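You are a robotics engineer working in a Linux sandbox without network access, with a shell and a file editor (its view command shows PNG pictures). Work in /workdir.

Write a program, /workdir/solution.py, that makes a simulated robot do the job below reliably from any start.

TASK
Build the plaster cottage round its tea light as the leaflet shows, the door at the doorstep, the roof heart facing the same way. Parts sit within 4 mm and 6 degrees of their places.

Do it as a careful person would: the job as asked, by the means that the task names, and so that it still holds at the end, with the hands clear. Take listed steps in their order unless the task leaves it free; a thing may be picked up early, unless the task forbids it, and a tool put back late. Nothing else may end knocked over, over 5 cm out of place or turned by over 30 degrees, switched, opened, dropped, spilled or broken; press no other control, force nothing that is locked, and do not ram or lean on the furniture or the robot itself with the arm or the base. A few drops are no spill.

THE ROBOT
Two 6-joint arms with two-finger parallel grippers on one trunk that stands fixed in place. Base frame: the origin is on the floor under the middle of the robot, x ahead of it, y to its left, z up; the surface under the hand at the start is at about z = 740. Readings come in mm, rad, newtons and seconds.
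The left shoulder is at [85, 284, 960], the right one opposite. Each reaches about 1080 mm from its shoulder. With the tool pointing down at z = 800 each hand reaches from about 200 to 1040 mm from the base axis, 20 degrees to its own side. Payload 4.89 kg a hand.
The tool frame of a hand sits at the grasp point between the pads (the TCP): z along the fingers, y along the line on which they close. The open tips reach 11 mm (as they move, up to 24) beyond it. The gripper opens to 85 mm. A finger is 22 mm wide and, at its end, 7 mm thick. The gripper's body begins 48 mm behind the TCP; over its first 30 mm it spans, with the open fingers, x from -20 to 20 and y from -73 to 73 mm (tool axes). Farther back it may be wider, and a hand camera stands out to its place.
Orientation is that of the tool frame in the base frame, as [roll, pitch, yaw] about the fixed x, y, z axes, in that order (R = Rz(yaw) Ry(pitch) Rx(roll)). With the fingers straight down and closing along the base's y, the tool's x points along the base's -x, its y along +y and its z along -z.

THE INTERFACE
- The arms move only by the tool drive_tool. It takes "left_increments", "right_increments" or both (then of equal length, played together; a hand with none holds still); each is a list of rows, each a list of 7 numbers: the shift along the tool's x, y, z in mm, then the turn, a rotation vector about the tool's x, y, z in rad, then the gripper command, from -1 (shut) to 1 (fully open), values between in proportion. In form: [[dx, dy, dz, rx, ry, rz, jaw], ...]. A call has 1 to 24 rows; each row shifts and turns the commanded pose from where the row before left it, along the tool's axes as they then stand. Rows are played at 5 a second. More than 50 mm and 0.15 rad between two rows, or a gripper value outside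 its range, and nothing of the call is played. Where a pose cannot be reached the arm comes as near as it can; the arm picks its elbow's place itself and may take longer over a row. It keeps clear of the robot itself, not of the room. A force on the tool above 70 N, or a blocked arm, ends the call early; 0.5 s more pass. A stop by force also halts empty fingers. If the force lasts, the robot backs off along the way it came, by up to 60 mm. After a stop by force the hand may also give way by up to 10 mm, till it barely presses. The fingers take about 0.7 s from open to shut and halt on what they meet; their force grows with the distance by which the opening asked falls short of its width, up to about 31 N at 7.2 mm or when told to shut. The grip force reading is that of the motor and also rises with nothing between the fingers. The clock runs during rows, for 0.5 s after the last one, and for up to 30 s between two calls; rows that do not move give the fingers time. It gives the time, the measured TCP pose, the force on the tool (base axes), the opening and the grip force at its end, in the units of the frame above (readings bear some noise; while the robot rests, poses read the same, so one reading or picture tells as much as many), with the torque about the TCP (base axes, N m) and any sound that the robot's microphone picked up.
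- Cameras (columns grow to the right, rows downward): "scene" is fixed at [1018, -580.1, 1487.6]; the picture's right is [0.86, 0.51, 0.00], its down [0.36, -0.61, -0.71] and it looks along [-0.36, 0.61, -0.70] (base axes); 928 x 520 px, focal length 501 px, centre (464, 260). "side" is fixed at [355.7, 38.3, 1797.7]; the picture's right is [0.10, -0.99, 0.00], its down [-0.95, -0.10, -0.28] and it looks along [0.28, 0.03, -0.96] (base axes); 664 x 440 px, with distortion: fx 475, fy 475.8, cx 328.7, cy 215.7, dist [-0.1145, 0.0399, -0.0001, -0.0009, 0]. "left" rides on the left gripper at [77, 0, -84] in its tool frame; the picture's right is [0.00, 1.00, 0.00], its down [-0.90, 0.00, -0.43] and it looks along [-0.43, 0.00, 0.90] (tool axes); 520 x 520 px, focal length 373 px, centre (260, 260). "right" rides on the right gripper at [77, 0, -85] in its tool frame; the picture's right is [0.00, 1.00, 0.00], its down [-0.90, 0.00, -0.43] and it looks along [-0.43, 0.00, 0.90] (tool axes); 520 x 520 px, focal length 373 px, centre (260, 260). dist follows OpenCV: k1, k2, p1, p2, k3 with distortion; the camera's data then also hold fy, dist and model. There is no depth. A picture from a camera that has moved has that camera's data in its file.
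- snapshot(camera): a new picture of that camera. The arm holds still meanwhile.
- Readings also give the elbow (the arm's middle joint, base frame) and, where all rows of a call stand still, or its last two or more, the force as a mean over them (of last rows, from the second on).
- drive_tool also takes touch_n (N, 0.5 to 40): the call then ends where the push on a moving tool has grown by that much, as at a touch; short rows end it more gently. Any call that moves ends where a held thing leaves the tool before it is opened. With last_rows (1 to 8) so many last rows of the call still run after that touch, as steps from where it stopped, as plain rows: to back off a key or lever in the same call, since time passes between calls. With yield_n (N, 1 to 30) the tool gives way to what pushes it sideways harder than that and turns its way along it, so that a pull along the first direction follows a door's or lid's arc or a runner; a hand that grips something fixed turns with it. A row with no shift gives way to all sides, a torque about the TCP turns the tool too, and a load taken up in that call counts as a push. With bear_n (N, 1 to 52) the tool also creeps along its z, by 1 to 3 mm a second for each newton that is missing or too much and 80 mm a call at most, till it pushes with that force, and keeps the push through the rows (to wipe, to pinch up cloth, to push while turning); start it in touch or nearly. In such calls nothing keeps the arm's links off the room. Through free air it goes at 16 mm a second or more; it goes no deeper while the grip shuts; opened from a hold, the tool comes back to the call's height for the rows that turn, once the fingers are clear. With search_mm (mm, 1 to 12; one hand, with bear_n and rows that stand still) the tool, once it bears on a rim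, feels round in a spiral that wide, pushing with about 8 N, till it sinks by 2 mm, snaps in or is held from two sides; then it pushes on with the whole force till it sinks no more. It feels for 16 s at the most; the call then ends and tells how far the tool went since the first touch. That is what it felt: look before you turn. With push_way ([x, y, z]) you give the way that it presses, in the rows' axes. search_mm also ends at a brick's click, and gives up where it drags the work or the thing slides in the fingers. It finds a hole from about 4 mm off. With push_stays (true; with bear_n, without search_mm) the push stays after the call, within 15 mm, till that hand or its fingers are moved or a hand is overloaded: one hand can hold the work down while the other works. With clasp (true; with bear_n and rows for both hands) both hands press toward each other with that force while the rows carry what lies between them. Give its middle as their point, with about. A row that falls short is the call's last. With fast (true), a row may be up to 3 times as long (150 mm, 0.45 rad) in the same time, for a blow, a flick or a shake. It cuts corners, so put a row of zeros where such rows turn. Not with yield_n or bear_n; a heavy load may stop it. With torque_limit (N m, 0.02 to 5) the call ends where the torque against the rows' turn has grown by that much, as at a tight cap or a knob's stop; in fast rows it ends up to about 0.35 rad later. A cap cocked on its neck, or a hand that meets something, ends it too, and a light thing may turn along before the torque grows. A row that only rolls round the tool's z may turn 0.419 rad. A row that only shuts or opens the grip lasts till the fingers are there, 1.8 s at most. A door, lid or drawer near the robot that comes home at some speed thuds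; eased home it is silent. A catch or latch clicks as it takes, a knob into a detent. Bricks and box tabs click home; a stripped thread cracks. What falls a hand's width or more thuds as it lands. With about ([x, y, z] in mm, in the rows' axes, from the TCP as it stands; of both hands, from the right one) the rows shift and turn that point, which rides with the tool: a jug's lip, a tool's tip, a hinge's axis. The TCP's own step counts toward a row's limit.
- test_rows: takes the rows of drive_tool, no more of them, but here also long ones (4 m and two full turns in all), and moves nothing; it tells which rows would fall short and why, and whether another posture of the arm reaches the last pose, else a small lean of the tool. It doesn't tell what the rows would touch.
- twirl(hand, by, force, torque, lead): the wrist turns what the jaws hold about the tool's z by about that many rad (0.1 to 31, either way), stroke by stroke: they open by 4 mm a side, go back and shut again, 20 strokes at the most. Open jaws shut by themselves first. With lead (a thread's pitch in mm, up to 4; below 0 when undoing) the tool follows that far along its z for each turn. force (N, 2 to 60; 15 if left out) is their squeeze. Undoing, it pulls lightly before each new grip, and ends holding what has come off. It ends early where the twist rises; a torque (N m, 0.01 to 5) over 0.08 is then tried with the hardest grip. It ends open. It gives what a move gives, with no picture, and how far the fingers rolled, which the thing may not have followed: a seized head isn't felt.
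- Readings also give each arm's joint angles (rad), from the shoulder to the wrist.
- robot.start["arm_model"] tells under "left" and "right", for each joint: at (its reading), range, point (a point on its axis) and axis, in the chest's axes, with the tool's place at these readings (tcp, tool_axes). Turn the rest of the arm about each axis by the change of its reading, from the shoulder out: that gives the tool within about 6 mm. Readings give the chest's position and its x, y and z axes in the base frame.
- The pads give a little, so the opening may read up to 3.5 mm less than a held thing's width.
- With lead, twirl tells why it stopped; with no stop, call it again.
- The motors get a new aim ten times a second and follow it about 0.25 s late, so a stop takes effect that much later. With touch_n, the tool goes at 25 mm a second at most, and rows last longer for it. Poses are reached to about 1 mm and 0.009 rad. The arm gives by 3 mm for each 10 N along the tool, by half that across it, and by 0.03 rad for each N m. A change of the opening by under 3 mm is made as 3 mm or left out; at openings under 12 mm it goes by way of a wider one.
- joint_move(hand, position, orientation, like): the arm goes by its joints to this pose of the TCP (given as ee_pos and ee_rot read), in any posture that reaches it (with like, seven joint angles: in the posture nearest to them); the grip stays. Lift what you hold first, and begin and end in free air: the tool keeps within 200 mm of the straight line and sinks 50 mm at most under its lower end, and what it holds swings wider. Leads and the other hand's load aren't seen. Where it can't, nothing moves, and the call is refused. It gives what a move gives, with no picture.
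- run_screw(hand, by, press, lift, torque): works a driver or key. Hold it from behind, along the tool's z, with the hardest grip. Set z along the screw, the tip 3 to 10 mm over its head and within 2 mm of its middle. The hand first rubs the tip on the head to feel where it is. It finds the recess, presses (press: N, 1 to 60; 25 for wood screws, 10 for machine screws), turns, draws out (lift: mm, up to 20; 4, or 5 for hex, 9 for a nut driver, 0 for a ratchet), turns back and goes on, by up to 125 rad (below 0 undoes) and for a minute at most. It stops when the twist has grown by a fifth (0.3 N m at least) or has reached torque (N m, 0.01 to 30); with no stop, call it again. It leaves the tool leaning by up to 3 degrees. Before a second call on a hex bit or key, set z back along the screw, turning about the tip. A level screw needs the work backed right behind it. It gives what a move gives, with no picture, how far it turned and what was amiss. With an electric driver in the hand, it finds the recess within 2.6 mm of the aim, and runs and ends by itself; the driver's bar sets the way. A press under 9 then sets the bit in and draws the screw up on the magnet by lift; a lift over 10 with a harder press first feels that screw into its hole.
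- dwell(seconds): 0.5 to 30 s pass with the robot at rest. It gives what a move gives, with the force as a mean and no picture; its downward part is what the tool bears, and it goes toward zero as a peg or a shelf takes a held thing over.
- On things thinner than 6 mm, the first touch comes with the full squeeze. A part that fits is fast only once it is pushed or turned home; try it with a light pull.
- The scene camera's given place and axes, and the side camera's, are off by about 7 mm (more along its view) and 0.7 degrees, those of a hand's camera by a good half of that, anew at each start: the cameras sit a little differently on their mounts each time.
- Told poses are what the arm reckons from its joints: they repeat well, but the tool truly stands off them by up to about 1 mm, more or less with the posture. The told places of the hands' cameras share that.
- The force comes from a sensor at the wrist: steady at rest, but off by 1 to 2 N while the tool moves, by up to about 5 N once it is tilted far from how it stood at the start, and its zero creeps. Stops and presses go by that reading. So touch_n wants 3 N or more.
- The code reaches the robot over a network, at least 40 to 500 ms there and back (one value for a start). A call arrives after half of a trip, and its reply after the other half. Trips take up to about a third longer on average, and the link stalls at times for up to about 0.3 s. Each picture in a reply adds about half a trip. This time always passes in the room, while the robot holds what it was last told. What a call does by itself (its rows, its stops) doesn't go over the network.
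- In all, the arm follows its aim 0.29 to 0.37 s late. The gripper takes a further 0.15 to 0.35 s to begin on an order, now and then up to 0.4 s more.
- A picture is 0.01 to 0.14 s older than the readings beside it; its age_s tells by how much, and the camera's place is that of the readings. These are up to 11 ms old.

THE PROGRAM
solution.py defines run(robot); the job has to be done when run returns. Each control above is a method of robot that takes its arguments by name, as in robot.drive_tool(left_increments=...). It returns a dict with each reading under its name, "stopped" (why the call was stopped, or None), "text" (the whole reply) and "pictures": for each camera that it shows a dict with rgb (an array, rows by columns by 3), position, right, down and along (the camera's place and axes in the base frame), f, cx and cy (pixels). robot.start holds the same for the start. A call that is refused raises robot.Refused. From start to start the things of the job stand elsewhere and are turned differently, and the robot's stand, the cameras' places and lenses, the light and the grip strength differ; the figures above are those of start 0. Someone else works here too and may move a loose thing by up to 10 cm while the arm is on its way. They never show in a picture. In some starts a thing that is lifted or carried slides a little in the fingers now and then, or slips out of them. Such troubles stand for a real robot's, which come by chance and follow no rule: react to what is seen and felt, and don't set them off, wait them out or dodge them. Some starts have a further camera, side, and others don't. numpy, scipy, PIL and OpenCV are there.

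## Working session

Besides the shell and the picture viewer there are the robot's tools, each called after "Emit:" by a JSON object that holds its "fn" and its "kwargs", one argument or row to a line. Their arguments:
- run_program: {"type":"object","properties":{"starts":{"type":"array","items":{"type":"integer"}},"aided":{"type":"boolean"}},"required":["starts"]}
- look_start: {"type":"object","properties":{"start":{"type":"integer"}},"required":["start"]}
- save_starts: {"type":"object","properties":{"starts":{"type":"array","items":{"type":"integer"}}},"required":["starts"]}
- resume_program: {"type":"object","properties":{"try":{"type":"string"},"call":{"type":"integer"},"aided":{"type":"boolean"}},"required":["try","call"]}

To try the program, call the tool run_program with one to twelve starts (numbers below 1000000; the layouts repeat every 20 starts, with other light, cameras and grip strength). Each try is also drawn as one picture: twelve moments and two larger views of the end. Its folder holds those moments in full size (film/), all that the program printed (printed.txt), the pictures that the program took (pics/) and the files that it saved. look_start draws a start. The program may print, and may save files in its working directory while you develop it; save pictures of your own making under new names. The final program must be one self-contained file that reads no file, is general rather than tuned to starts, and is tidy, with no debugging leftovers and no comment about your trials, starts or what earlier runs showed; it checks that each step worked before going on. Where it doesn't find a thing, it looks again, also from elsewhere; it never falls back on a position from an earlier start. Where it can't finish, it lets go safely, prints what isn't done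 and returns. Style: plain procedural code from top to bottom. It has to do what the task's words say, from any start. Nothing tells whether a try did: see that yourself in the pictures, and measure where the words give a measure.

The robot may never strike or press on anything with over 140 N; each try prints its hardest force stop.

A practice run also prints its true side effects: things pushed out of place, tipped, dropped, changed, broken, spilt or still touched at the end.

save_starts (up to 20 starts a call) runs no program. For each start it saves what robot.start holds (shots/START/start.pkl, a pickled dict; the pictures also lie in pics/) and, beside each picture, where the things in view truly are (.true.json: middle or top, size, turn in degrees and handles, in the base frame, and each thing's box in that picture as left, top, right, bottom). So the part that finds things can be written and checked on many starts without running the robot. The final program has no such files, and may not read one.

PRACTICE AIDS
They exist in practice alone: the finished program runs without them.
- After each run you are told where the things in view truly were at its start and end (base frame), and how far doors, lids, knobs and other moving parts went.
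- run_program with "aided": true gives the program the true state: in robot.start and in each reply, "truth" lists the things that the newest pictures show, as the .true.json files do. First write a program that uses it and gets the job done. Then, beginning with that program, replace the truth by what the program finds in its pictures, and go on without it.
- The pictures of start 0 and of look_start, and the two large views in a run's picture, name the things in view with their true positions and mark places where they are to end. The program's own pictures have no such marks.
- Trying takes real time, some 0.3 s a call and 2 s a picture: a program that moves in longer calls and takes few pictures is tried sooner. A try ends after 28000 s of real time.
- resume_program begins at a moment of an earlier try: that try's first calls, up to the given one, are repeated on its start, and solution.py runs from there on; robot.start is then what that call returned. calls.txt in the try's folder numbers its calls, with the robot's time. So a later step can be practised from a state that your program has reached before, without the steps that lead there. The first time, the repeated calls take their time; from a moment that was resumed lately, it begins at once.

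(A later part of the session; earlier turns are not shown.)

```bash
cd /workdir; cat src/3_arm.py src/4_find.py src/5_survey.py
```

```text
# ---------------------------------------------------------------- the arms

STATE = {"robot": None, "reading": None, "clutter": None}
JAW, PIVOT, LENS, HELD = {}, {}, {}, {}
THINGS = []
PARKED = {"left": shift(360, 400, 1100) @ DOWN, "right": shift(360, -400, 1100) @ DOWN}
CELL, GRID_CORNER, GRID_SIZE = 3.0, np.array([300.0, -660.0]), (300, 460)
LAYERS = np.r_[np.arange(3, 64, 6), 80, 100, 130, 160, 200, 240, 280]


def other_hand(hand):
    return HANDS[1 - HANDS.index(hand)]


def reading(hand, name):
    return np.array(STATE["reading"][f"{hand}_{name}"], float)


def tool_pose(hand):
    pose = shift(*reading(hand, "ee_pos"))
    pose[:3, :3] = Rotation.from_euler("xyz", reading(hand, "ee_rot")).as_matrix()
    return pose


def told_camera(picture):
    pose = shift(*picture["position"])
    pose[:3, :3] = Rotation.from_matrix(np.c_[picture["right"], picture["down"], picture["along"]]).as_matrix()
    return pose


def take_view(hand):
    picture = STATE["robot"].snapshot(camera=hand)["pictures"][hand]
    camera = told_camera(picture)
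    return {"hand": hand, "image": np.asarray(picture["rgb"], np.float32), "camera": camera, "f": picture["f"],
            "centre": np.array([picture["cx"], picture["cy"]]) - 0.5, "tool": camera @ inverse(LENS[hand]),
            "width": float(np.clip(reading(hand, "gripper_width"), 0, 85))}


def posture(hand, pose):
    """How far the arm is stretched at a tool pose, its heading, its wrist's roll and points on its links."""
    side, pointing = (1 if hand == "left" else -1), pose[:3, 2]
    wrist = pose[:3, 3] - 242 * pointing
    x, y, _ = wrist - PIVOT[hand]
    heading = np.arctan2(y, x) + side * np.arcsin(134 / max(np.hypot(x, y), 150))
    across = np.array([-np.sin(heading), np.cos(heading), 0])
    link = unit(np.cross(pointing, across))
    roll = np.arctan2(np.cross(link, pose[:3, 0]) @ pointing, -link @ pose[:3, 0])
    end = wrist - 100 * link + side * 134 * across - PIVOT[hand]
    stretch = np.linalg.norm(end)
    along = min(425, (stretch ** 2 + 425 ** 2 - 392 ** 2) / (2 * stretch))
    elbow = (along * end + np.sqrt(425 ** 2 - along ** 2) * np.cross(end, across)) / stretch
    joints = np.vstack([wrist - 20 * pointing, wrist - 100 * link, wrist - 100 * link + side * 60 * across,
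                        PIVOT[hand] + np.linspace(end, elbow, 6)])
    return stretch, np.degrees(heading), np.degrees(roll), joints


def strain(hand, pose):
    """Zero for an easy pose, growing towards the arm's limits, infinite beyond them."""
    stretch, _, roll, _ = posture(hand, pose)
    if not 230 < stretch < 810 or abs(roll) > 163 or pose[2, 2] > -0.3:
        return np.inf
    return max(0, stretch - 750) / 20 + max(0, abs(roll) - 125) / 20


def known(kind):
    return next((thing for thing in THINGS if thing["kind"] == kind), None)


def solids(*left_out):
    """Shape and pose of each known thing that is not in a hand."""
    left_out += tuple(hold["thing"] for hold in HELD.values())
    return [(SHAPES[thing["kind"]], thing["pose"]) for thing in THINGS if not any(thing is t for t in left_out)]


def clutter_gap(points):
    """The level distance from points to whatever else stands on or around the table."""
    if STATE["clutter"] is None:
        return np.inf
    i, j = np.clip(np.rint((points[:, :2] - GRID_CORNER) / CELL).astype(int), 0, np.array(GRID_SIZE) - 1).T
    layer = np.clip(np.searchsorted(LAYERS, points[:, 2] - TABLE - 15), 0, len(LAYERS) - 1)
    return STATE["clutter"][layer, i, j].min()


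def room(hand, pose, width, others, load=None, limit=25.0):
    """The clearance, up to a limit, of the arm, the hand and its load (shape, pose in the hand)."""
    others = others + [(SHAPES["table"], shift(z=TABLE))]
    joints = posture(hand, pose)[3]
    limit = min([limit, clutter_gap(joints) - 50]
                + [solid_gaps(shape, apply(inverse(seat), joints)).min() - 55 for shape, seat in others])
    others = others + [(gripper(85), PARKED[other_hand(hand)])]
    for shape, seat in [(gripper(round(width)), np.eye(4))] + ([load] if load else []):
        limit = gap(shape, pose @ seat, others, min(limit, clutter_gap(apply(pose @ seat, shape["probes"]))))
    return limit


def between(hand, start, goal, step):
    """Poses from start to goal, at most a step apart, that keep the wrist within its range."""
    ends = []
    for pose in (start, goal):
        _, heading, roll, _ = posture(hand, pose)
        *_, z, w = Rotation.from_matrix((pose @ DOWN)[:3, :3]).as_quat()
        yaw = heading + roll + (np.degrees(2 * np.arctan2(z, w)) - heading - roll + 180) % 360 - 180
        ends.append(np.r_[pose[:3, 3], yaw, untwist(turn("z", -yaw) @ pose @ DOWN)[3:5]])
    change = ends[1] - ends[0]
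    count = np.ceil(max(np.linalg.norm(change[:3]) / step, np.linalg.norm(change[3:]) / min(8.0, step / 3), 1))
    return [shift(*v[:3]) @ turn("z", v[3]) @ twist([0, 0, 0, v[4], v[5], 0]) @ DOWN
            for v in np.linspace(*ends, int(count) + 1)[1:]]


def drive(hand, poses, **options):
    """Plays the way from where the tool is along the poses; tells whether all of it was played."""
    rows = []
    for before, after in zip([tool_pose(hand)] + poses, poses):
        row = untwist(inverse(before) @ after)
        rows.append([float(v) for v in (*row[:3], *np.radians(row[3:]), JAW[hand] / 42.5 - 1)])
    for first in range(0, len(rows), 24):
        STATE["reading"] = STATE["robot"].drive_tool(**{hand + "_increments": rows[first:first + 24]}, **options)
        if STATE["reading"]["stopped"]:
            note("stopped", hand, STATE["reading"]["stopped"], tool_pose(hand)[:3, 3], reading(hand, "force"))  #DEV
            return False
    return True


def set_jaw(hand, width):
    JAW[hand] = float(np.clip(width, 0, 85))
    drive(hand, [tool_pose(hand)] * 3)


def move(hand, goal, step, **options):
    """A straight move that ends at rest."""
    return drive(hand, between(hand, tool_pose(hand), goal, step) + [goal], **options)


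def load_of(hand):
    return (SHAPES[HELD[hand]["thing"]["kind"]], HELD[hand]["pose"]) if hand in HELD else None


def lifted_way(hand, corners, clearance, margin):
    """The way along the corners, raised just as far as it must be to stay clear; None if that fails."""
    way = corners[:1] + [pose for a, b in zip(corners, corners[1:]) for pose in between(hand, a, b, 22)]
    lifts = []
    for pose in way:
        lifts.append(next((lift for lift in range(0, 320, 15) if clearance(shift(z=lift) @ pose) >= margin), None))
        if lifts[-1] is None:
            return None
    lifts = ndimage.maximum_filter1d(lifts, 3)
    lifts = np.max(lifts - 18 * np.abs(np.subtract.outer(range(len(way)), range(len(way)))), axis=1)
    way = [shift(z=lift) @ pose for lift, pose in zip(lifts, way)]
    if any(strain(hand, pose) == np.inf for pose in way[1:]) or any(
            clearance(pose) < margin - 4 for pose, lift in zip(way, lifts) if lift):
        return None
    return between(hand, corners[0], way[0], 20) + way + between(hand, way[-1], corners[-1], 15)


def route(hand, start, goal):
    """A clear way between two poses in free air, or None."""
    others, load = solids(), load_of(hand)
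    width = HELD[hand]["grasp"]["width"] if load else JAW[hand]
    clearance = functools.partial(room, hand, width=width, others=others, load=load)
    margin = max(2, min(22, clearance(start), clearance(goal)) - 1)
    halfway = between(hand, start, goal, 10)
    halfway = halfway[len(halfway) // 2]
    ways = ([], [shift(x=-120) @ halfway], [shift(x=-120, z=20) @ start], [shift(x=-120, z=20) @ goal],
            [shift(x=-200, z=60) @ start, shift(x=-200, z=60) @ goal])
    for via in ways:
        way = lifted_way(hand, [start] + via + [goal], clearance, margin)
        if way:
            return way
    return None


def travel(hand, goal):
    """Takes the hand to a pose in free air, with the other hand out of the way; tells whether it arrived."""
    idle = other_hand(hand)
    for mover, target in ((idle, PARKED[idle]), (hand, goal)):
        for _ in range(2):
            if max(apart(tool_pose(mover), target)) > 3:
                way = route(mover, tool_pose(mover), target)
                if way is None or not drive(mover, way + [target]):
                    note("no way" if way is None else "way stopped", mover, target[:3, 3])  #DEV
                    return False
    return max(apart(tool_pose(hand), goal)) < 4


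def wake(robot):
    """Raises both hands to a safe height and notes how the arms and their cameras are laid out."""
    STATE.update(robot=robot, reading=robot.start, clutter=None)
    THINGS.clear()
    HELD.clear()
    for hand in HANDS:
        JAW[hand], MOUNT[hand] = 85.0, np.eye(4)
        PIVOT[hand] = np.add(robot.start["chest position"], robot.start["arm_model"][hand]["point"][0])
        move(hand, shift(z=TABLE + 360 - tool_pose(hand)[2, 3]) @ tool_pose(hand), 40)
        LENS[hand] = inverse(tool_pose(hand)) @ told_camera(robot.snapshot(camera=hand)["pictures"][hand])


# ---------------------------------------------------------------- finding things

def bare_table(view):
    """One where the view shows the table's teal top, else zero."""
    logs = np.log(cv2.GaussianBlur(view["image"], (0, 0), 0.8) + 6)
    tint, brightness = logs[..., 1:] - logs[..., :1], logs.mean(2)
    teal = (tint.min(2) > 0.2) & (brightness > 3.9)
    if teal.sum() < 500:
        return np.zeros(teal.shape, np.float32)
    typical = np.median(tint[teal], axis=0)
    along, across = (tint @ way / (typical @ typical) for way in (typical, typical[::-1] * (1, -1)))
    bare = (along > 0.55) & (along < 1.3) & (np.abs(across) < 0.14) & (brightness > np.median(brightness[teal]) - 1)
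    bare = cv2.morphologyEx(bare.astype(np.float32), cv2.MORPH_OPEN, np.ones((5, 5)))
    return cv2.morphologyEx(bare, cv2.MORPH_CLOSE, np.ones((5, 5)))


def carve(views):
    """A grid over the table: one where something may be, falling to zero where views see the table through it."""
    sights = np.zeros((len(LAYERS), *GRID_SIZE), np.float32)
    for view in views:
        camera, bare = camera_pose(view), bare_table(view)
        lens = np.c_[np.eye(3)[:, :2] * view["f"], np.r_[view["centre"], 1]] @ inverse(camera)[:3]
        for layer in np.nonzero(TABLE + LAYERS < camera[2, 3] - 30)[0]:
            cells = np.c_[(0, CELL, 0, 0), (CELL, 0, 0, 0), (*GRID_CORNER, TABLE + LAYERS[layer], 1)]
            sights[layer] += cv2.warpPerspective(bare, lens @ cells, GRID_SIZE[::-1],
                                                 flags=cv2.WARP_INVERSE_MAP | cv2.INTER_LINEAR)
    return np.exp(-sights ** 2)


SLOTS = [shift(x, y, 8) for x in (-66, 66) for y in (-35, 35)]
TURNS = {"base": 360, "leaflet": 360, "slab": 360, "light": 1, "chimney": 1}


def footprint(kind, pose):
    """The outline on the table of a thing's lowest part."""
    corners = apply(pose, SHAPES[kind]["corners"])
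    low = corners[corners[:, 2] < corners[:, 2].min() + 13.5, :2]
    return low[ConvexHull(low).vertices]


def stamp(outline, size):
    """A polygon, given in cells, as a grid of zeros and ones."""
    grid = np.zeros(size, np.uint8)
    return cv2.fillConvexPoly(grid, np.rint(outline[:, ::-1] * 16).astype(np.int32), 1, cv2.LINE_8, 4)


def covered(things, margin):
    """The cells that lie within a margin of these things' footprints."""
    cells = np.zeros(GRID_SIZE, np.uint8)
    for thing in things:
        cells |= stamp((footprint(thing["kind"], thing["pose"]) - GRID_CORNER) / CELL, GRID_SIZE)
    return cv2.distanceTransform(1 - cells, cv2.DIST_L2, 5) <= margin / CELL


def footprint_matches(kind, rest, floor, count):
    """Poses at which a thing's footprint matches the map of the table best."""
    reach = np.linalg.norm(footprint(kind, rest), axis=1).max()
    half = int(reach / CELL) + 5
    yaws = np.arange(0, TURNS.get(kind, 180), np.clip(300 // reach, 3, 10))
    scores = []
    for yaw in yaws:
        inside = stamp(footprint(kind, turn("z", yaw) @ rest) / CELL + half, (2 * half + 1,) * 2)
        around = cv2.dilate(inside, cv2.getStructuringElement(cv2.MORPH_ELLIPSE, (7, 7))) - inside
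        scores.append(cv2.filter2D(floor, -1, inside / inside.sum() - around / around.sum(),
                                   borderType=cv2.BORDER_REPLICATE))
    scores, poses = np.array(scores), []
    best = scores.max(0)
    for _ in range(count):
        i, j = np.unravel_index(best.argmax(), best.shape)
        if best[i, j] < 0.3:
            break
        here = scores[:, i, j] - best[i, j]
        while here.max() > -0.25:
            yaw = yaws[here.argmax()]
            poses.append(shift(*GRID_CORNER + CELL * np.array([i, j]), TABLE) @ turn("z", yaw) @ rest)
            here[np.abs((yaws - yaw + 180) % 360 - 180) < 20] = -1
        cv2.circle(best, (int(j), int(i)), half // 2 + 2, 0, -1)
    return poses


def adopt(guesses, wanted, views, sigma, least=0.55):
    """Fits the guesses, each a kind and a pose, and adds the best of the wanted kinds to the known things."""
    others, wanted = solids(), list(wanted)
    fits = [(kind, *fit(SHAPES[kind], pose, sigma, views, others)) for kind, pose in guesses]
    taken = []
    for kind, pose, support in sorted(fits, key=lambda f: -f[2]):
        middle = apply(pose, SHAPES[kind]["middle"])
        clash = any(solid_gaps(shape, apply(inverse(seat), [middle])).min() < 1 for shape, seat in taken)
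        if kind in wanted and support > least and not clash and gap(SHAPES[kind], pose, taken) > -2.5:
            wanted.remove(kind)
            taken.append((SHAPES[kind], pose))
            THINGS.append({"kind": kind, "pose": pose, "support": support})
    return wanted


def find_on_table(wanted, floor, views, least=0.55):
    """Looks for the wanted kinds where the table is not yet accounted for; gives those that it missed."""
    floor = np.where(covered(THINGS, 3), 0, floor).astype(np.float32)
    guesses = [(kind, pose) for kind in sorted(set(wanted))
               for pose in footprint_matches(kind, np.eye(4), floor, wanted.count(kind) + 2)]
    return adopt(guesses, wanted, views, (3.5, 3.5, 0, 0, 0, 4), least)


def find_in_rack(wanted, views):
    """Looks for the wanted walls in the rack's slots; gives those that it missed."""
    slots = [known("rack")["pose"] @ slot for slot in SLOTS] if known("rack") else []
    return adopt([(kind, slot) for kind in sorted(set(wanted)) for slot in slots], wanted, views, (3, 3, 0, 0, 0, 2))


def map_clutter(full):
    """Notes, layer by layer, how far each cell is from whatever the known things do not account for."""
    free = full[0] < 0.6
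    beyond_edge = np.maximum.accumulate(free, axis=0) | ~free.any(0)
    unknown = ndimage.binary_opening(~free & beyond_edge & ~covered(THINGS, 15), np.ones((5, 5)))
    walls = (np.logical_and.accumulate(~free[::-1], axis=0)[::-1] & free.any(0)
             | np.logical_and.accumulate(~free[:, ::-1], axis=1)[:, ::-1] & free.any(1)[:, None])
    columns = np.logical_and.accumulate((full >= 0.6) & unknown & (walls | (LAYERS <= 130)[:, None, None]), axis=0)
    STATE["clutter"] = np.minimum(
        [cv2.distanceTransform(np.uint8(~layer), cv2.DIST_L2, 5) for layer in columns], 200) * CELL


def calibrate(hand, views):
    """Works out how the camera sits on this hand from its views of the cottage base."""
    base, shape, sightings = known("base"), SHAPES["base"], []
    for view in views:
        if view["hand"] == hand and len(visible_edges(shape, base["pose"], view, solids(base))[0]) > 150:
            pose, support = fit(shape, base["pose"], (5, 5, 3, 0.6, 0.6, 1.5), [view], solids(base))
            pose, support = fit(shape, pose, (3, 3, 3, 2, 2, 2), [view], solids(base), wide=False)
            points = shape["points"][visible_edges(shape, pose, view, solids(base))[0][::8]]
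            if support > 0.65:
                sightings.append((view, points, project(view, apply(inverse(camera_pose(view)) @ pose, points))))

    def misfit(values):
        seat = base["pose"] @ shift(*values[6:8]) @ turn("z", values[8])
        errors = [(project(view, apply(inverse(view["camera"] @ twist(values)) @ seat, points)) - pixels).ravel()
                  for view, points, pixels in sightings]
        return np.concatenate(errors + [values / (4, 4, 4, 0.4, 0.4, 0.4, 20, 20, 5)])

    result = least_squares(misfit, np.zeros(9), loss="soft_l1")
    note("calibrate", hand, len(sightings), result.x, np.std(result.fun))  #DEV
    MOUNT[hand] = twist(result.x)
    base["pose"] = base["pose"] @ shift(*result.x[6:8]) @ turn("z", result.x[8])
    return len(sightings)


# ---------------------------------------------------------------- looking round

SURVEY = {"right": [(470, -330, 0, 0), (620, -250, 140, 0), (760, -320, 0, 10), (760, -60, 0, 10),
                    (740, -40, -100, 0), (500, -40, -70, 0)],
          "left": [(470, 120, 30, 0), (740, 120, -30, 10), (700, 180, 100, 0), (760, 360, -10, 10),
                   (640, 300, -140, 0), (450, 330, -10, 0)]}
WALLS = ("door wall", "heart wall", "side wall")


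def overview(variant):
    """Views of the whole table from high up; each variant looks from other places."""
    views = []
    for hand, stations in SURVEY.items():
        for x, y, yaw, pitch in stations:
            aside = np.array([np.sin(2.0 * variant), np.sin(3.7 * variant)])
            station = shift(x + 25 * aside[0], y + 40 * aside[1], TABLE + 360) @ turn("z", yaw * (1 - aside[0] ** 2 / 3))
            if travel(hand, station @ turn("y", -pitch) @ DOWN):
                views.append(take_view(hand))
    return views


def views_of(hand, point, count, distance):
    """Views of a point from up to count sides."""
    stations = []
    for yaw in range(0, 360, 30):
        for lean in (0, 15, 30):
            pose = shift(*point) @ turn("y", -lean) @ turn("z", yaw) @ DOWN @ shift(z=-distance)
            if strain(hand, pose) < 2 and room(hand, pose, JAW[hand], solids(), load_of(hand)) > 15:
                stations.append((posture(hand, pose)[2], yaw, pose))
                break
    stations.sort(key=lambda station: station[0])
    chosen = np.unique(np.linspace(0, len(stations) - 1, min(count, len(stations))).round().astype(int))
    return [take_view(hand) for k in chosen if travel(hand, stations[k][2])]


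def calibrate_cameras(views):
    """Finds the base roughly, then each camera's mount from far and near views of it."""
    full = carve(views)
    THINGS.clear()
    find_on_table(["leaflet"] * 2, full[0], views, 0.3)
    if find_on_table(["base"], full[0], views, 0.3):
        return False
    map_clutter(full)
    for hand in HANDS:
        calibrate(hand, views)
        if calibrate(hand, views + views_of(hand, apply(known("base")["pose"], (0, 0, 20)), 4, 140)) < 3:
            return False
    return True


def cottage():
    """The base and all that is built on it."""
    return [known("base")] + [thing for thing in THINGS if thing.get("step")]


def measure_cottage(views, others=(), start=None):
    """Finds the cottage near where it was, or near another start; tells whether it was seen there."""
    pieces = cottage()
    seats = [inverse(pieces[0]["pose"]) @ thing["pose"] for thing in pieces]
    start = pieces[0]["pose"] if start is None else start
    whole = joined([(SHAPES[thing["kind"]], seat) for thing, seat in zip(pieces, seats)])
    pose, support = fit(whole, shift(z=TABLE - start[2, 3]) @ start, (2, 2, 0.5, 0, 0, 1), views,
                        solids(*pieces) + list(others))
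    note("cottage", support, untwist(inverse(start) @ pose), pose[2, 3])  #DEV
    if support > 0.5:
        for thing, seat in zip(pieces, seats):
            thing["pose"] = twist(untwist(pose @ seat))
    return support > 0.5


def take_stock(views):
    """Finds everything anew; tells whether the cottage was seen."""
    full, wanted = carve(views), [step["kind"] for step in STEPS]
    THINGS[:] = cottage()
    for thing in THINGS[1:]:
        wanted.remove(thing["kind"])
    elsewhere = footprint_matches("base", np.eye(4), full[0], 3)
    if not any(measure_cottage(views, start=start) for start in [None] + elsewhere):
        return False
    find_on_table(["leaflet"] * 2, full[0], views, 0.4)
    find_on_table(["rack"], full[0], views, 0.35)
    missing = find_in_rack([kind for kind in wanted if kind in WALLS], views)
    missing = find_on_table(missing + [kind for kind in wanted if kind not in WALLS] + ["mould"] * 2, full[0], views)
    map_clutter(full)
    note("stock", [(t["kind"], *np.round(t["pose"][:2, 3]).tolist(), round(float(t["support"]), 2)) for t in THINGS if not t.get("step")]); note("missing", missing)  #DEV
    return True
```

```bash
cd /workdir; cat src/6_plan.py src/7_handle.py; cat dev/wrap.py dev/lg.sh dev/mk.sh dev/build.sh
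```

```text
# ---------------------------------------------------------------- planning a grip

SLAB_SEAT = shift(48.1, 0, FLOOR + 63.4) @ turn("y", 35) @ shift(-24.4, 0, -5)
# Each step: the part, its seat on the base, the walls that it has to fit, and the heights
# above the seat at which it enters something.
STEPS = [
    {"name": "tea light", "kind": "light", "seat": shift(z=FLOOR), "fits": (), "entries": (8,)},
    {"name": "door wall", "kind": "door wall", "seat": shift(0, -45.1, FLOOR), "fits": (), "entries": (8,)},
    {"name": "heart wall", "kind": "heart wall", "seat": shift(0, 45.1, FLOOR), "fits": (), "entries": (8,)},
    *({"name": f"{name} side wall", "kind": "side wall", "seat": turn("z", yaw) @ shift(40, 0, FLOOR) @ turn("z", 90),
       "fits": WALLS[:2], "entries": (73, 8)} for name, yaw in (("first", 0), ("second", 180))),
    *({"name": f"{name} roof slab", "kind": "slab", "seat": turn("z", yaw) @ SLAB_SEAT,
       "fits": WALLS[:2], "entries": (9,)} for name, yaw in (("first", 0), ("second", 180))),
    {"name": "ridge beam", "kind": "beam", "seat": shift(z=FLOOR + RIDGE), "fits": WALLS[:2], "entries": (25.4,)},
    {"name": "roof heart", "kind": "heart", "seat": shift(0, -45.1, FLOOR + RIDGE + 13),
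     "fits": WALLS[:1], "entries": (12.4,)},
    {"name": "chimney", "kind": "chimney", "seat": shift(0, 45.1, FLOOR + RIDGE + 13),
     "fits": WALLS[1:2], "entries": (12.4,)},
]
# Each grip: its middle, the turn of its closing line from the part's y, its width, how far
# the fingertips may pass the middle, and how much it is disliked.
GRIPS = {
    "light": [((0, 0, 15), 0, 38, 5.5, 0)],
    "door wall": [((x, 0, 75), 0, 10, 14, abs(x) / 40) for x in (0, -10, 10)],
    "heart wall": [((x, 0, 75), 0, 10, 14, abs(x) / 40) for x in (0, -10, 10)],
    "side wall": [((0, 0, 54), 0, 10, 12, 0)],
    "slab": [((5, 0, 19), 0, 22, 6, 0)],
    "beam": [((0, 0, 8), 90, 28, 6, 0)],
    "heart": [((0, 0, 35), 0, 12, 10, 0), ((0, 0, 40), 90, 35.8, 10, 3)],
    "chimney": [((0, 0, 29), 0, 23, 10, 0)],
}
OPENING, RELEASE, SQUEEZE, LOOK = 16, 9, 2.6, 70


def seat_of(step):
    """Where a step's part belongs, given how the walls that it has to fit have come to stand."""
    if "spot" in step:
        return step["spot"]
    base = known("base")["pose"]
    offsets = [(inverse(base) @ thing["pose"] - thing["step"]["seat"])[:2, 3]
               for thing in THINGS if thing.get("step") and thing["kind"] in step["fits"]]
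    x, y = np.mean(offsets, axis=0) if offsets else (0, 0)
    return base @ shift(0 if step["kind"] == "side wall" else x, y) @ step["seat"]


def likenesses(kind):
    """The turns that leave a part looking the same."""
    return [turn("z", yaw) for yaw in range(0, 360, max(15, TURNS.get(kind, 180)))]


def effort(hand, pose):
    """How awkward a tool pose is for an arm; infinite where it cannot work at and above it."""
    lean = np.degrees(np.arccos(np.clip(-pose[2, 2], -1, 1)))
    if lean > 52 or abs(pose[2, 1]) > 0.3:
        return np.inf
    across = max(0, -pose[1, 3] if hand == "left" else pose[1, 3])
    return (max(strain(hand, pose), strain(hand, shift(z=LOOK) @ pose)) + (lean / 25) ** 2 + across / 200
            + abs(posture(hand, pose)[2]) / 300)


def best_end(hand, choices, grasp, width, others, shape):
    """The cost and the part's pose of the easiest of the choices at which the hand has room."""
    best = (np.inf, None)
    for cost, pose in choices:
        if cost >= best[0]:
            break
        tool = pose @ grasp
        if room(hand, tool, width, others + [(shape, pose)], limit=2) > 1.1:
            space = min(room(hand, shift(z=9) @ tool, width, others, limit=8),
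                        room(hand, shift(z=LOOK) @ tool, 85, others, limit=12) - 4)
            if space > 0 and cost + (8 - space) / 2 < best[0]:
                best = (cost + (8 - space) / 2, pose)
    return best


def hides_foot(kind, grasp):
    """Whether a wall, held like this, hides its own foot from the hand's camera."""
    eye = apply(grasp, (70, 0, -84))
    return kind in WALLS[:2] and hides(SHAPES[kind], eye, np.array([(-45.2, 0, 15), (45.2, 0, 15)]), 0).all()


def plan_grip(thing, start, goal):
    """The easiest hand and grip to take a part from one pose to another, or None."""
    kind, others, options, best = thing["kind"], solids(thing), [], {"cost": np.inf}
    for hand, grip, lean, flip in itertools.product(HANDS, GRIPS[kind], range(-180, 180, 9), (0, 180)):
        middle, yaw, width, depth, dislike = grip
        grasp = (shift(*middle) @ turn("z", yaw) @ turn("y", lean) @ DOWN @ turn("z", flip)
                 @ shift(z=depth - fingertip(width)))
        dislike += 5 * hides_foot(kind, grasp)
        ends = [sorted(((effort(hand, pose @ same @ grasp), pose @ same) for same in likenesses(kind)),
                       key=lambda choice: choice[0]) for pose in (start, goal)]
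        options.append((dislike + ends[0][0][0] + ends[1][0][0], dislike, hand, grasp, width, ends))
    for least, dislike, hand, deepest, width, ends in sorted(options, key=lambda option: option[0]):
        for back in (0, 1.5, 3, 4.5, 6.5, 8.5):
            if least + back / 4 >= best["cost"]:
                break
            grasp = deepest @ shift(z=-back)
            taking, source = best_end(hand, ends[0], grasp, width + OPENING, others, SHAPES[kind])
            if taking < np.inf:
                leaving, target = best_end(hand, ends[1], grasp, width + RELEASE, others, SHAPES[kind])
                if dislike + back / 4 + taking + leaving < best["cost"]:
                    best = {"cost": dislike + back / 4 + taking + leaving, "hand": hand, "pose": grasp,
                            "width": width, "source": source, "likeness": inverse(goal) @ target}
    return best if best["cost"] < np.inf else None


# ---------------------------------------------------------------- picking and placing

NUDGES = [(0, 0), (0, 0), (0, 0.9), (0, -0.9), (0.9, 0), (-0.9, 0), (1, 1), (-1, -1), (1, -1), (-1, 1),
          (0, 1.8), (0, -1.8), (1.8, 0), (-1.8, 0)]
AS_GRIPPED, AFTER_SLIDE = (0.4, 0.4, 0, 0.15, 0, 0.25), (2.5, 0.3, 2.5, 0.15, 3, 0.25)


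def holds(hand):
    """Whether the fingers are still held apart by the part."""
    return hand in HELD and 0.7 < reading(hand, "gripper_width") - JAW[hand] < SQUEEZE + 2.5


def held_pose(hand):
    return tool_pose(hand) @ HELD[hand]["pose"]


def steer(hand, goal, points, tolerance):
    """Brings points that ride with the tool above their places; the arm's aim comes in steps, so it retries."""
    centre = shift(*np.mean(points, axis=0))
    for tries in range(8):
        errors = apply(goal, points) - apply(tool_pose(hand), points)
        note("steer", np.abs(errors[:, :2]).max())  #DEV
        if np.abs(errors / (1, 1, 3)).max() < tolerance + 0.04 * tries:
            break
        if tries % 2:
            aim = shift(*errors.mean(0)) @ tool_pose(hand)
        else:
            aim = goal @ centre @ twist(0.3 * np.sin(tries * np.array([0, 0, 0, 1, 2.2, 0]))) @ inverse(centre)
        if not move(hand, aim, 5, touch_n=6):
            return False
    return True


def lift(hand, height):
    return move(hand, shift(z=height) @ tool_pose(hand), 8)


def measure_held(hand, view):
    """Finds how the part sits in the fingers; tells whether it was seen there.

    Depth and pitch stay as they were at the grip until a picture shows that the part has slid.
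    """
    hold = HELD[hand]
    shape, pose, pads = SHAPES[hold["thing"]["kind"]], view["tool"] @ hold["pose"], view["tool"] @ shift(z=12)
    _, staying = fit(shape, pose, AS_GRIPPED, [view], solids(), pads, wide=False)
    moved, sliding = fit(shape, pose, AFTER_SLIDE, [view], solids(), pads)
    if sliding > staying + 0.06:
        hold.update(views=[], slid=True)
        pose = moved
    hold["views"].append(view)
    views = [{**earlier, "camera": view["camera"], "tool": view["tool"]} for earlier in hold["views"][-3:]]
    pose, _ = fit(shape, pose, AFTER_SLIDE if hold["slid"] else AS_GRIPPED, views, solids(), pads, hold["slid"])
    note("held", staying, sliding, "SLID" * hold["slid"], untwist(inverse(view["tool"] @ hold["first"]) @ pose), reading(hand, "gripper_width"))  #DEV
    if sliding < 0.55:
        return False
    hold["pose"] = inverse(view["tool"]) @ pose
    return True


def let_go(hand):
    """Opens the fingers a little, draws the hand up and opens it fully."""
    hold = HELD.pop(hand)
    hold["thing"]["pose"] = tool_pose(hand) @ hold["pose"]
    set_jaw(hand, hold["grasp"]["width"] + RELEASE)
    lift(hand, LOOK)
    set_jaw(hand, 85)


def pick(thing, grasp):
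    """Looks at a part, grips it and lifts it; tells whether it is in the hand."""
    hand, shape = grasp["hand"], SHAPES[thing["kind"]]
    thing["pose"] = grasp["source"]
    if not travel(hand, shift(z=LOOK) @ thing["pose"] @ grasp["pose"]):
        return False
    pose, support = fit(shape, thing["pose"], (3, 3, 0, 0, 0, 3), [take_view(hand)], solids(thing))
    note("pick", thing["kind"], hand, support, untwist(inverse(thing["pose"]) @ pose))  #DEV
    if support < 0.6:
        return False
    thing["pose"], goal = pose, pose @ grasp["pose"]
    JAW[hand] = grasp["width"] + OPENING
    drive(hand, [shift(z=LOOK - 10) @ goal] * 4)
    if not steer(hand, goal, [(0, 0, 15)], 0.6):
        lift(hand, LOOK)
        set_jaw(hand, 85)
        return False
    set_jaw(hand, grasp["width"] - SQUEEZE)
    centred = twist(untwist(inverse(tool_pose(hand)) @ goal) * (1, 0, 1, 0, 1, 0)) @ inverse(grasp["pose"])
    HELD[hand] = {"thing": thing, "grasp": grasp, "pose": centred, "views": [], "slid": False}
    HELD[hand]["first"] = centred  #DEV
    note("gripped", reading(hand, "gripper_width"), reading(hand, "finger_force"), reading(hand, "force"), untwist(grasp["pose"] @ DOWN))  #DEV
    if not (holds(hand) and measure_held(hand, take_view(hand))):
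        let_go(hand)
        return False
    lift(hand, 35)
    return True


def lower(hand, bottom, entry):
    """Lowers the held part, slowly where it enters, till it meets something; gives its height over the bottom."""
    def height():
        return held_pose(hand)[2, 3] - bottom

    def descend(level, step, touch):
        return move(hand, shift(z=level - height()) @ tool_pose(hand), step, touch_n=touch)

    if descend(entry - 3.5, 0.7, 4):
        descend(-4, 1.5, 4)
    if 2 < height() < entry - 3:
        descend(-4, 1, 7)
    return height()


def insert(hand, step, likeness):
    """Brings the held part over its seat and eases it home; tells whether it got there."""
    hold, shape = HELD[hand], SHAPES[step["kind"]]
    foot, tolerance = shape["corners"][shape["corners"][:, 2] < 1], 0.3 if step["kind"] in WALLS else 0.45

    def tool_at(height, nudge=(0, 0)):
        return shift(z=height) @ seat_of(step) @ shift(*nudge) @ likeness @ inverse(hold["pose"])

    def measure(part_in_sight):
        view = take_view(hand)
        return (holds(hand) and (not part_in_sight or measure_held(hand, view))
                and ("spot" in step or measure_cottage([view], [(shape, held_pose(hand))])))

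    top = step["entries"][0]
    if not (holds(hand) and travel(hand, tool_at(top + 18)) and measure(True)):
        return False
    for entry in step["entries"]:
        for nudge in NUDGES:
            move(hand, tool_at(entry + 3.5, nudge), 3, touch_n=5)
            if not measure(entry == top):
                return False
            steer(hand, tool_at(entry + 3, nudge), apply(hold["pose"], foot), tolerance)
            depth = 0 if entry == step["entries"][-1] else entry - 8
            height = lower(hand, seat_of(step)[2, 3] + depth, entry - depth)
            note("lowered", nudge, height, reading(hand, "force"), reading(hand, "torque"), untwist(inverse(seat_of(step) @ likeness) @ held_pose(hand)))  #DEV
            if not holds(hand):
                return False
            if height < 3.5:
                break
            lift(hand, entry - depth + 4 - height)
        else:
            return False
    return True


def put_back(hand):
    """Sets the held part down where it came from; if it has left the fingers, just opens them."""
    hold = HELD[hand]
    if holds(hand):
        lift(hand, 75 if hold["thing"]["kind"] == "side wall" else 30)
        spot = {"kind": hold["thing"]["kind"], "spot": hold["grasp"]["source"], "entries": (10,)}
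        insert(hand, spot, np.eye(4))
    let_go(hand)


def inspect(hand, thing, step):
    """Looks whether a part that was let go sits in its place, from more sides if need be."""
    shape, views = SHAPES[thing["kind"]], [take_view(hand)]
    for sigma in ((1.5, 1.5, 0, 0, 0, 2), (3, 3, 3, 4, 4, 4)):
        views = views or views_of(hand, apply(thing["pose"], shape["middle"]), 3, 120)
        if measure_cottage(views, [(shape, thing["pose"])]):
            seat = seat_of(step)
            pose, support = fit(shape, seat, sigma, views, solids(thing), seat @ shift(*shape["middle"]))
            distance, angle = apart(seat @ shift(*shape["middle"]), pose @ shift(*shape["middle"]))
            note("inspect", step["name"], support, untwist(inverse(seat) @ pose))  #DEV
            if support > 0.6 and distance < 3 and angle < 4:
                thing.update(pose=pose, step=step)
                return True
        views = []
    return False


def attempt(step):
    """One try at a step: takes a fitting part to its seat and checks it there."""
    plans = [(plan_grip(thing, thing["pose"], seat_of(step)), thing)
             for thing in THINGS if thing["kind"] == step["kind"] and not thing.get("step")]
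    plans = [plan for plan in plans if plan[0]]
    if not plans:
        return False
    grasp, thing = min(plans, key=lambda plan: plan[0]["cost"])
    hand = grasp["hand"]
    if not pick(thing, grasp):
        return False
    if not insert(hand, step, grasp["likeness"]):
        note("!! insert failed", reading(hand, "gripper_width"), tool_pose(hand)[:3, 3])  #DEV
        put_back(hand)
        return False
    let_go(hand)
    return inspect(hand, thing, step)


def run(robot):
    wake(robot)
    views = overview(0)
    calibrate_cameras(views)
    take_stock(views)
    for step in STEPS:
        note("=====", step["name"], STATE["reading"]["time"])  #DEV
        for variant in range(1, 4):
            if attempt(step):
                break
            take_stock(overview(variant))
        else:
            print("Not done:", step["name"])
            break
    for hand in HANDS:
        travel(hand, PARKED[hand])


import pickle, traceback, os, re
LOG = open("log.txt", "w")
VIEWS = []
FITS = []
TRUTH = []
CALLS = [0]
def note(*a):
    print(*[np.round(x, 2) if isinstance(x, (np.ndarray, float, np.floating)) else x for x in a], file=LOG, flush=True)
np.set_printoptions(suppress=True, linewidth=200)
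class Spy:
    def __init__(self, robot): self.robot = robot; self.start = robot.start; self.Refused = robot.Refused
    def __getattr__(self, name):
        def call(**k):
            r = getattr(self.robot, name)(**k); CALLS[0] += 1
            m = re.search(r"heard[^\n]*", r.get("text", ""))
            if m: note("!! SOUND", m.group(0), "call", CALLS[0])
            if name == "snapshot": TRUTH[:] = [r.get("truth")]
            return r
        return call
_take_view, _fit, _run = take_view, fit, run
def take_view(hand):
    v = _take_view(hand); v["n"] = len(VIEWS); v["time"] = STATE["reading"]["time"]
    VIEWS.append({**v, "image": v["image"].astype(np.uint8), "mount": MOUNT[hand].copy(), "truth": TRUTH[0], "call": CALLS[0],
                  "things": [(t["kind"], t["pose"].copy(), t.get("step", {}).get("name")) for t in THINGS],
                  "held": {h: (HELD[h]["thing"]["kind"], HELD[h]["pose"].copy()) for h in HELD}})
    note("  view", v["n"], hand, v["time"], "call", CALLS[0])
    d = untwist(inverse(tool_pose(hand)) @ v["tool"])
    if np.abs(d[:3]).max() > 0.35 or np.abs(d[3:]).max() > 0.15: note("!! LENS", d)
    return v
def fit(shape, pose, sigma, views, others=(), frame=None, wide=True):
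    r = _fit(shape, pose, sigma, views, others, frame, wide)
    if 0 < len(views) <= 4:
        for v in views:
            idx, w = visible_edges(shape, r[0], v, others)
            FITS.append((v["n"], next((k for k in SHAPES if SHAPES[k] is shape), "cottage"), r[1], pose, r[0],
                         project(v, apply(inverse(camera_pose(v)) @ r[0], shape["points"][idx])).astype(np.float32)))
    return r
def run(robot):
    try:
        _run(Spy(robot))
    except Exception:
        note(traceback.format_exc()); print("CRASH", traceback.format_exc()[-300:])
    note("end", STATE["reading"]["time"])
    pickle.dump((VIEWS, FITS), open("views.pkl", "wb"))
    pickle.dump((THINGS, STATE["clutter"].astype(np.float16), MOUNT, PIVOT, LENS), open("state.pkl", "wb"))
#!/bin/sh
# lg.sh run [from-pattern]
f=$(ls -d /workdir/runs/*$1 | tail -1)/log.txt
if [ -n "$2" ]; then sed -n "/$2/,\$p" $f; else cat $f; fi | grep -v "^steer" | sed 's/stopped in row \([0-9]*\) ([a-z]* hand): the force on the tool changed by as much as was asked; the commanded pose now lies on the row.s line, as far along as the tool got/touch \1/' | tr -s ' ' | cut -c1-190 | awk '/^ view/{printf "v%s c%s ", $2,$6; next}{print}'
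#!/bin/sh
cd /workdir; sh dev/build.sh; cat src/[0-9]*.py dev/wrap.py > solution.py; python3 -c "import ast;ast.parse(open('/workdir/solution.py').read())"
#!/bin/sh
cd /workdir; cat src/[0-9]*.py dev/note.py > ${1:-dev/sol.py}
```

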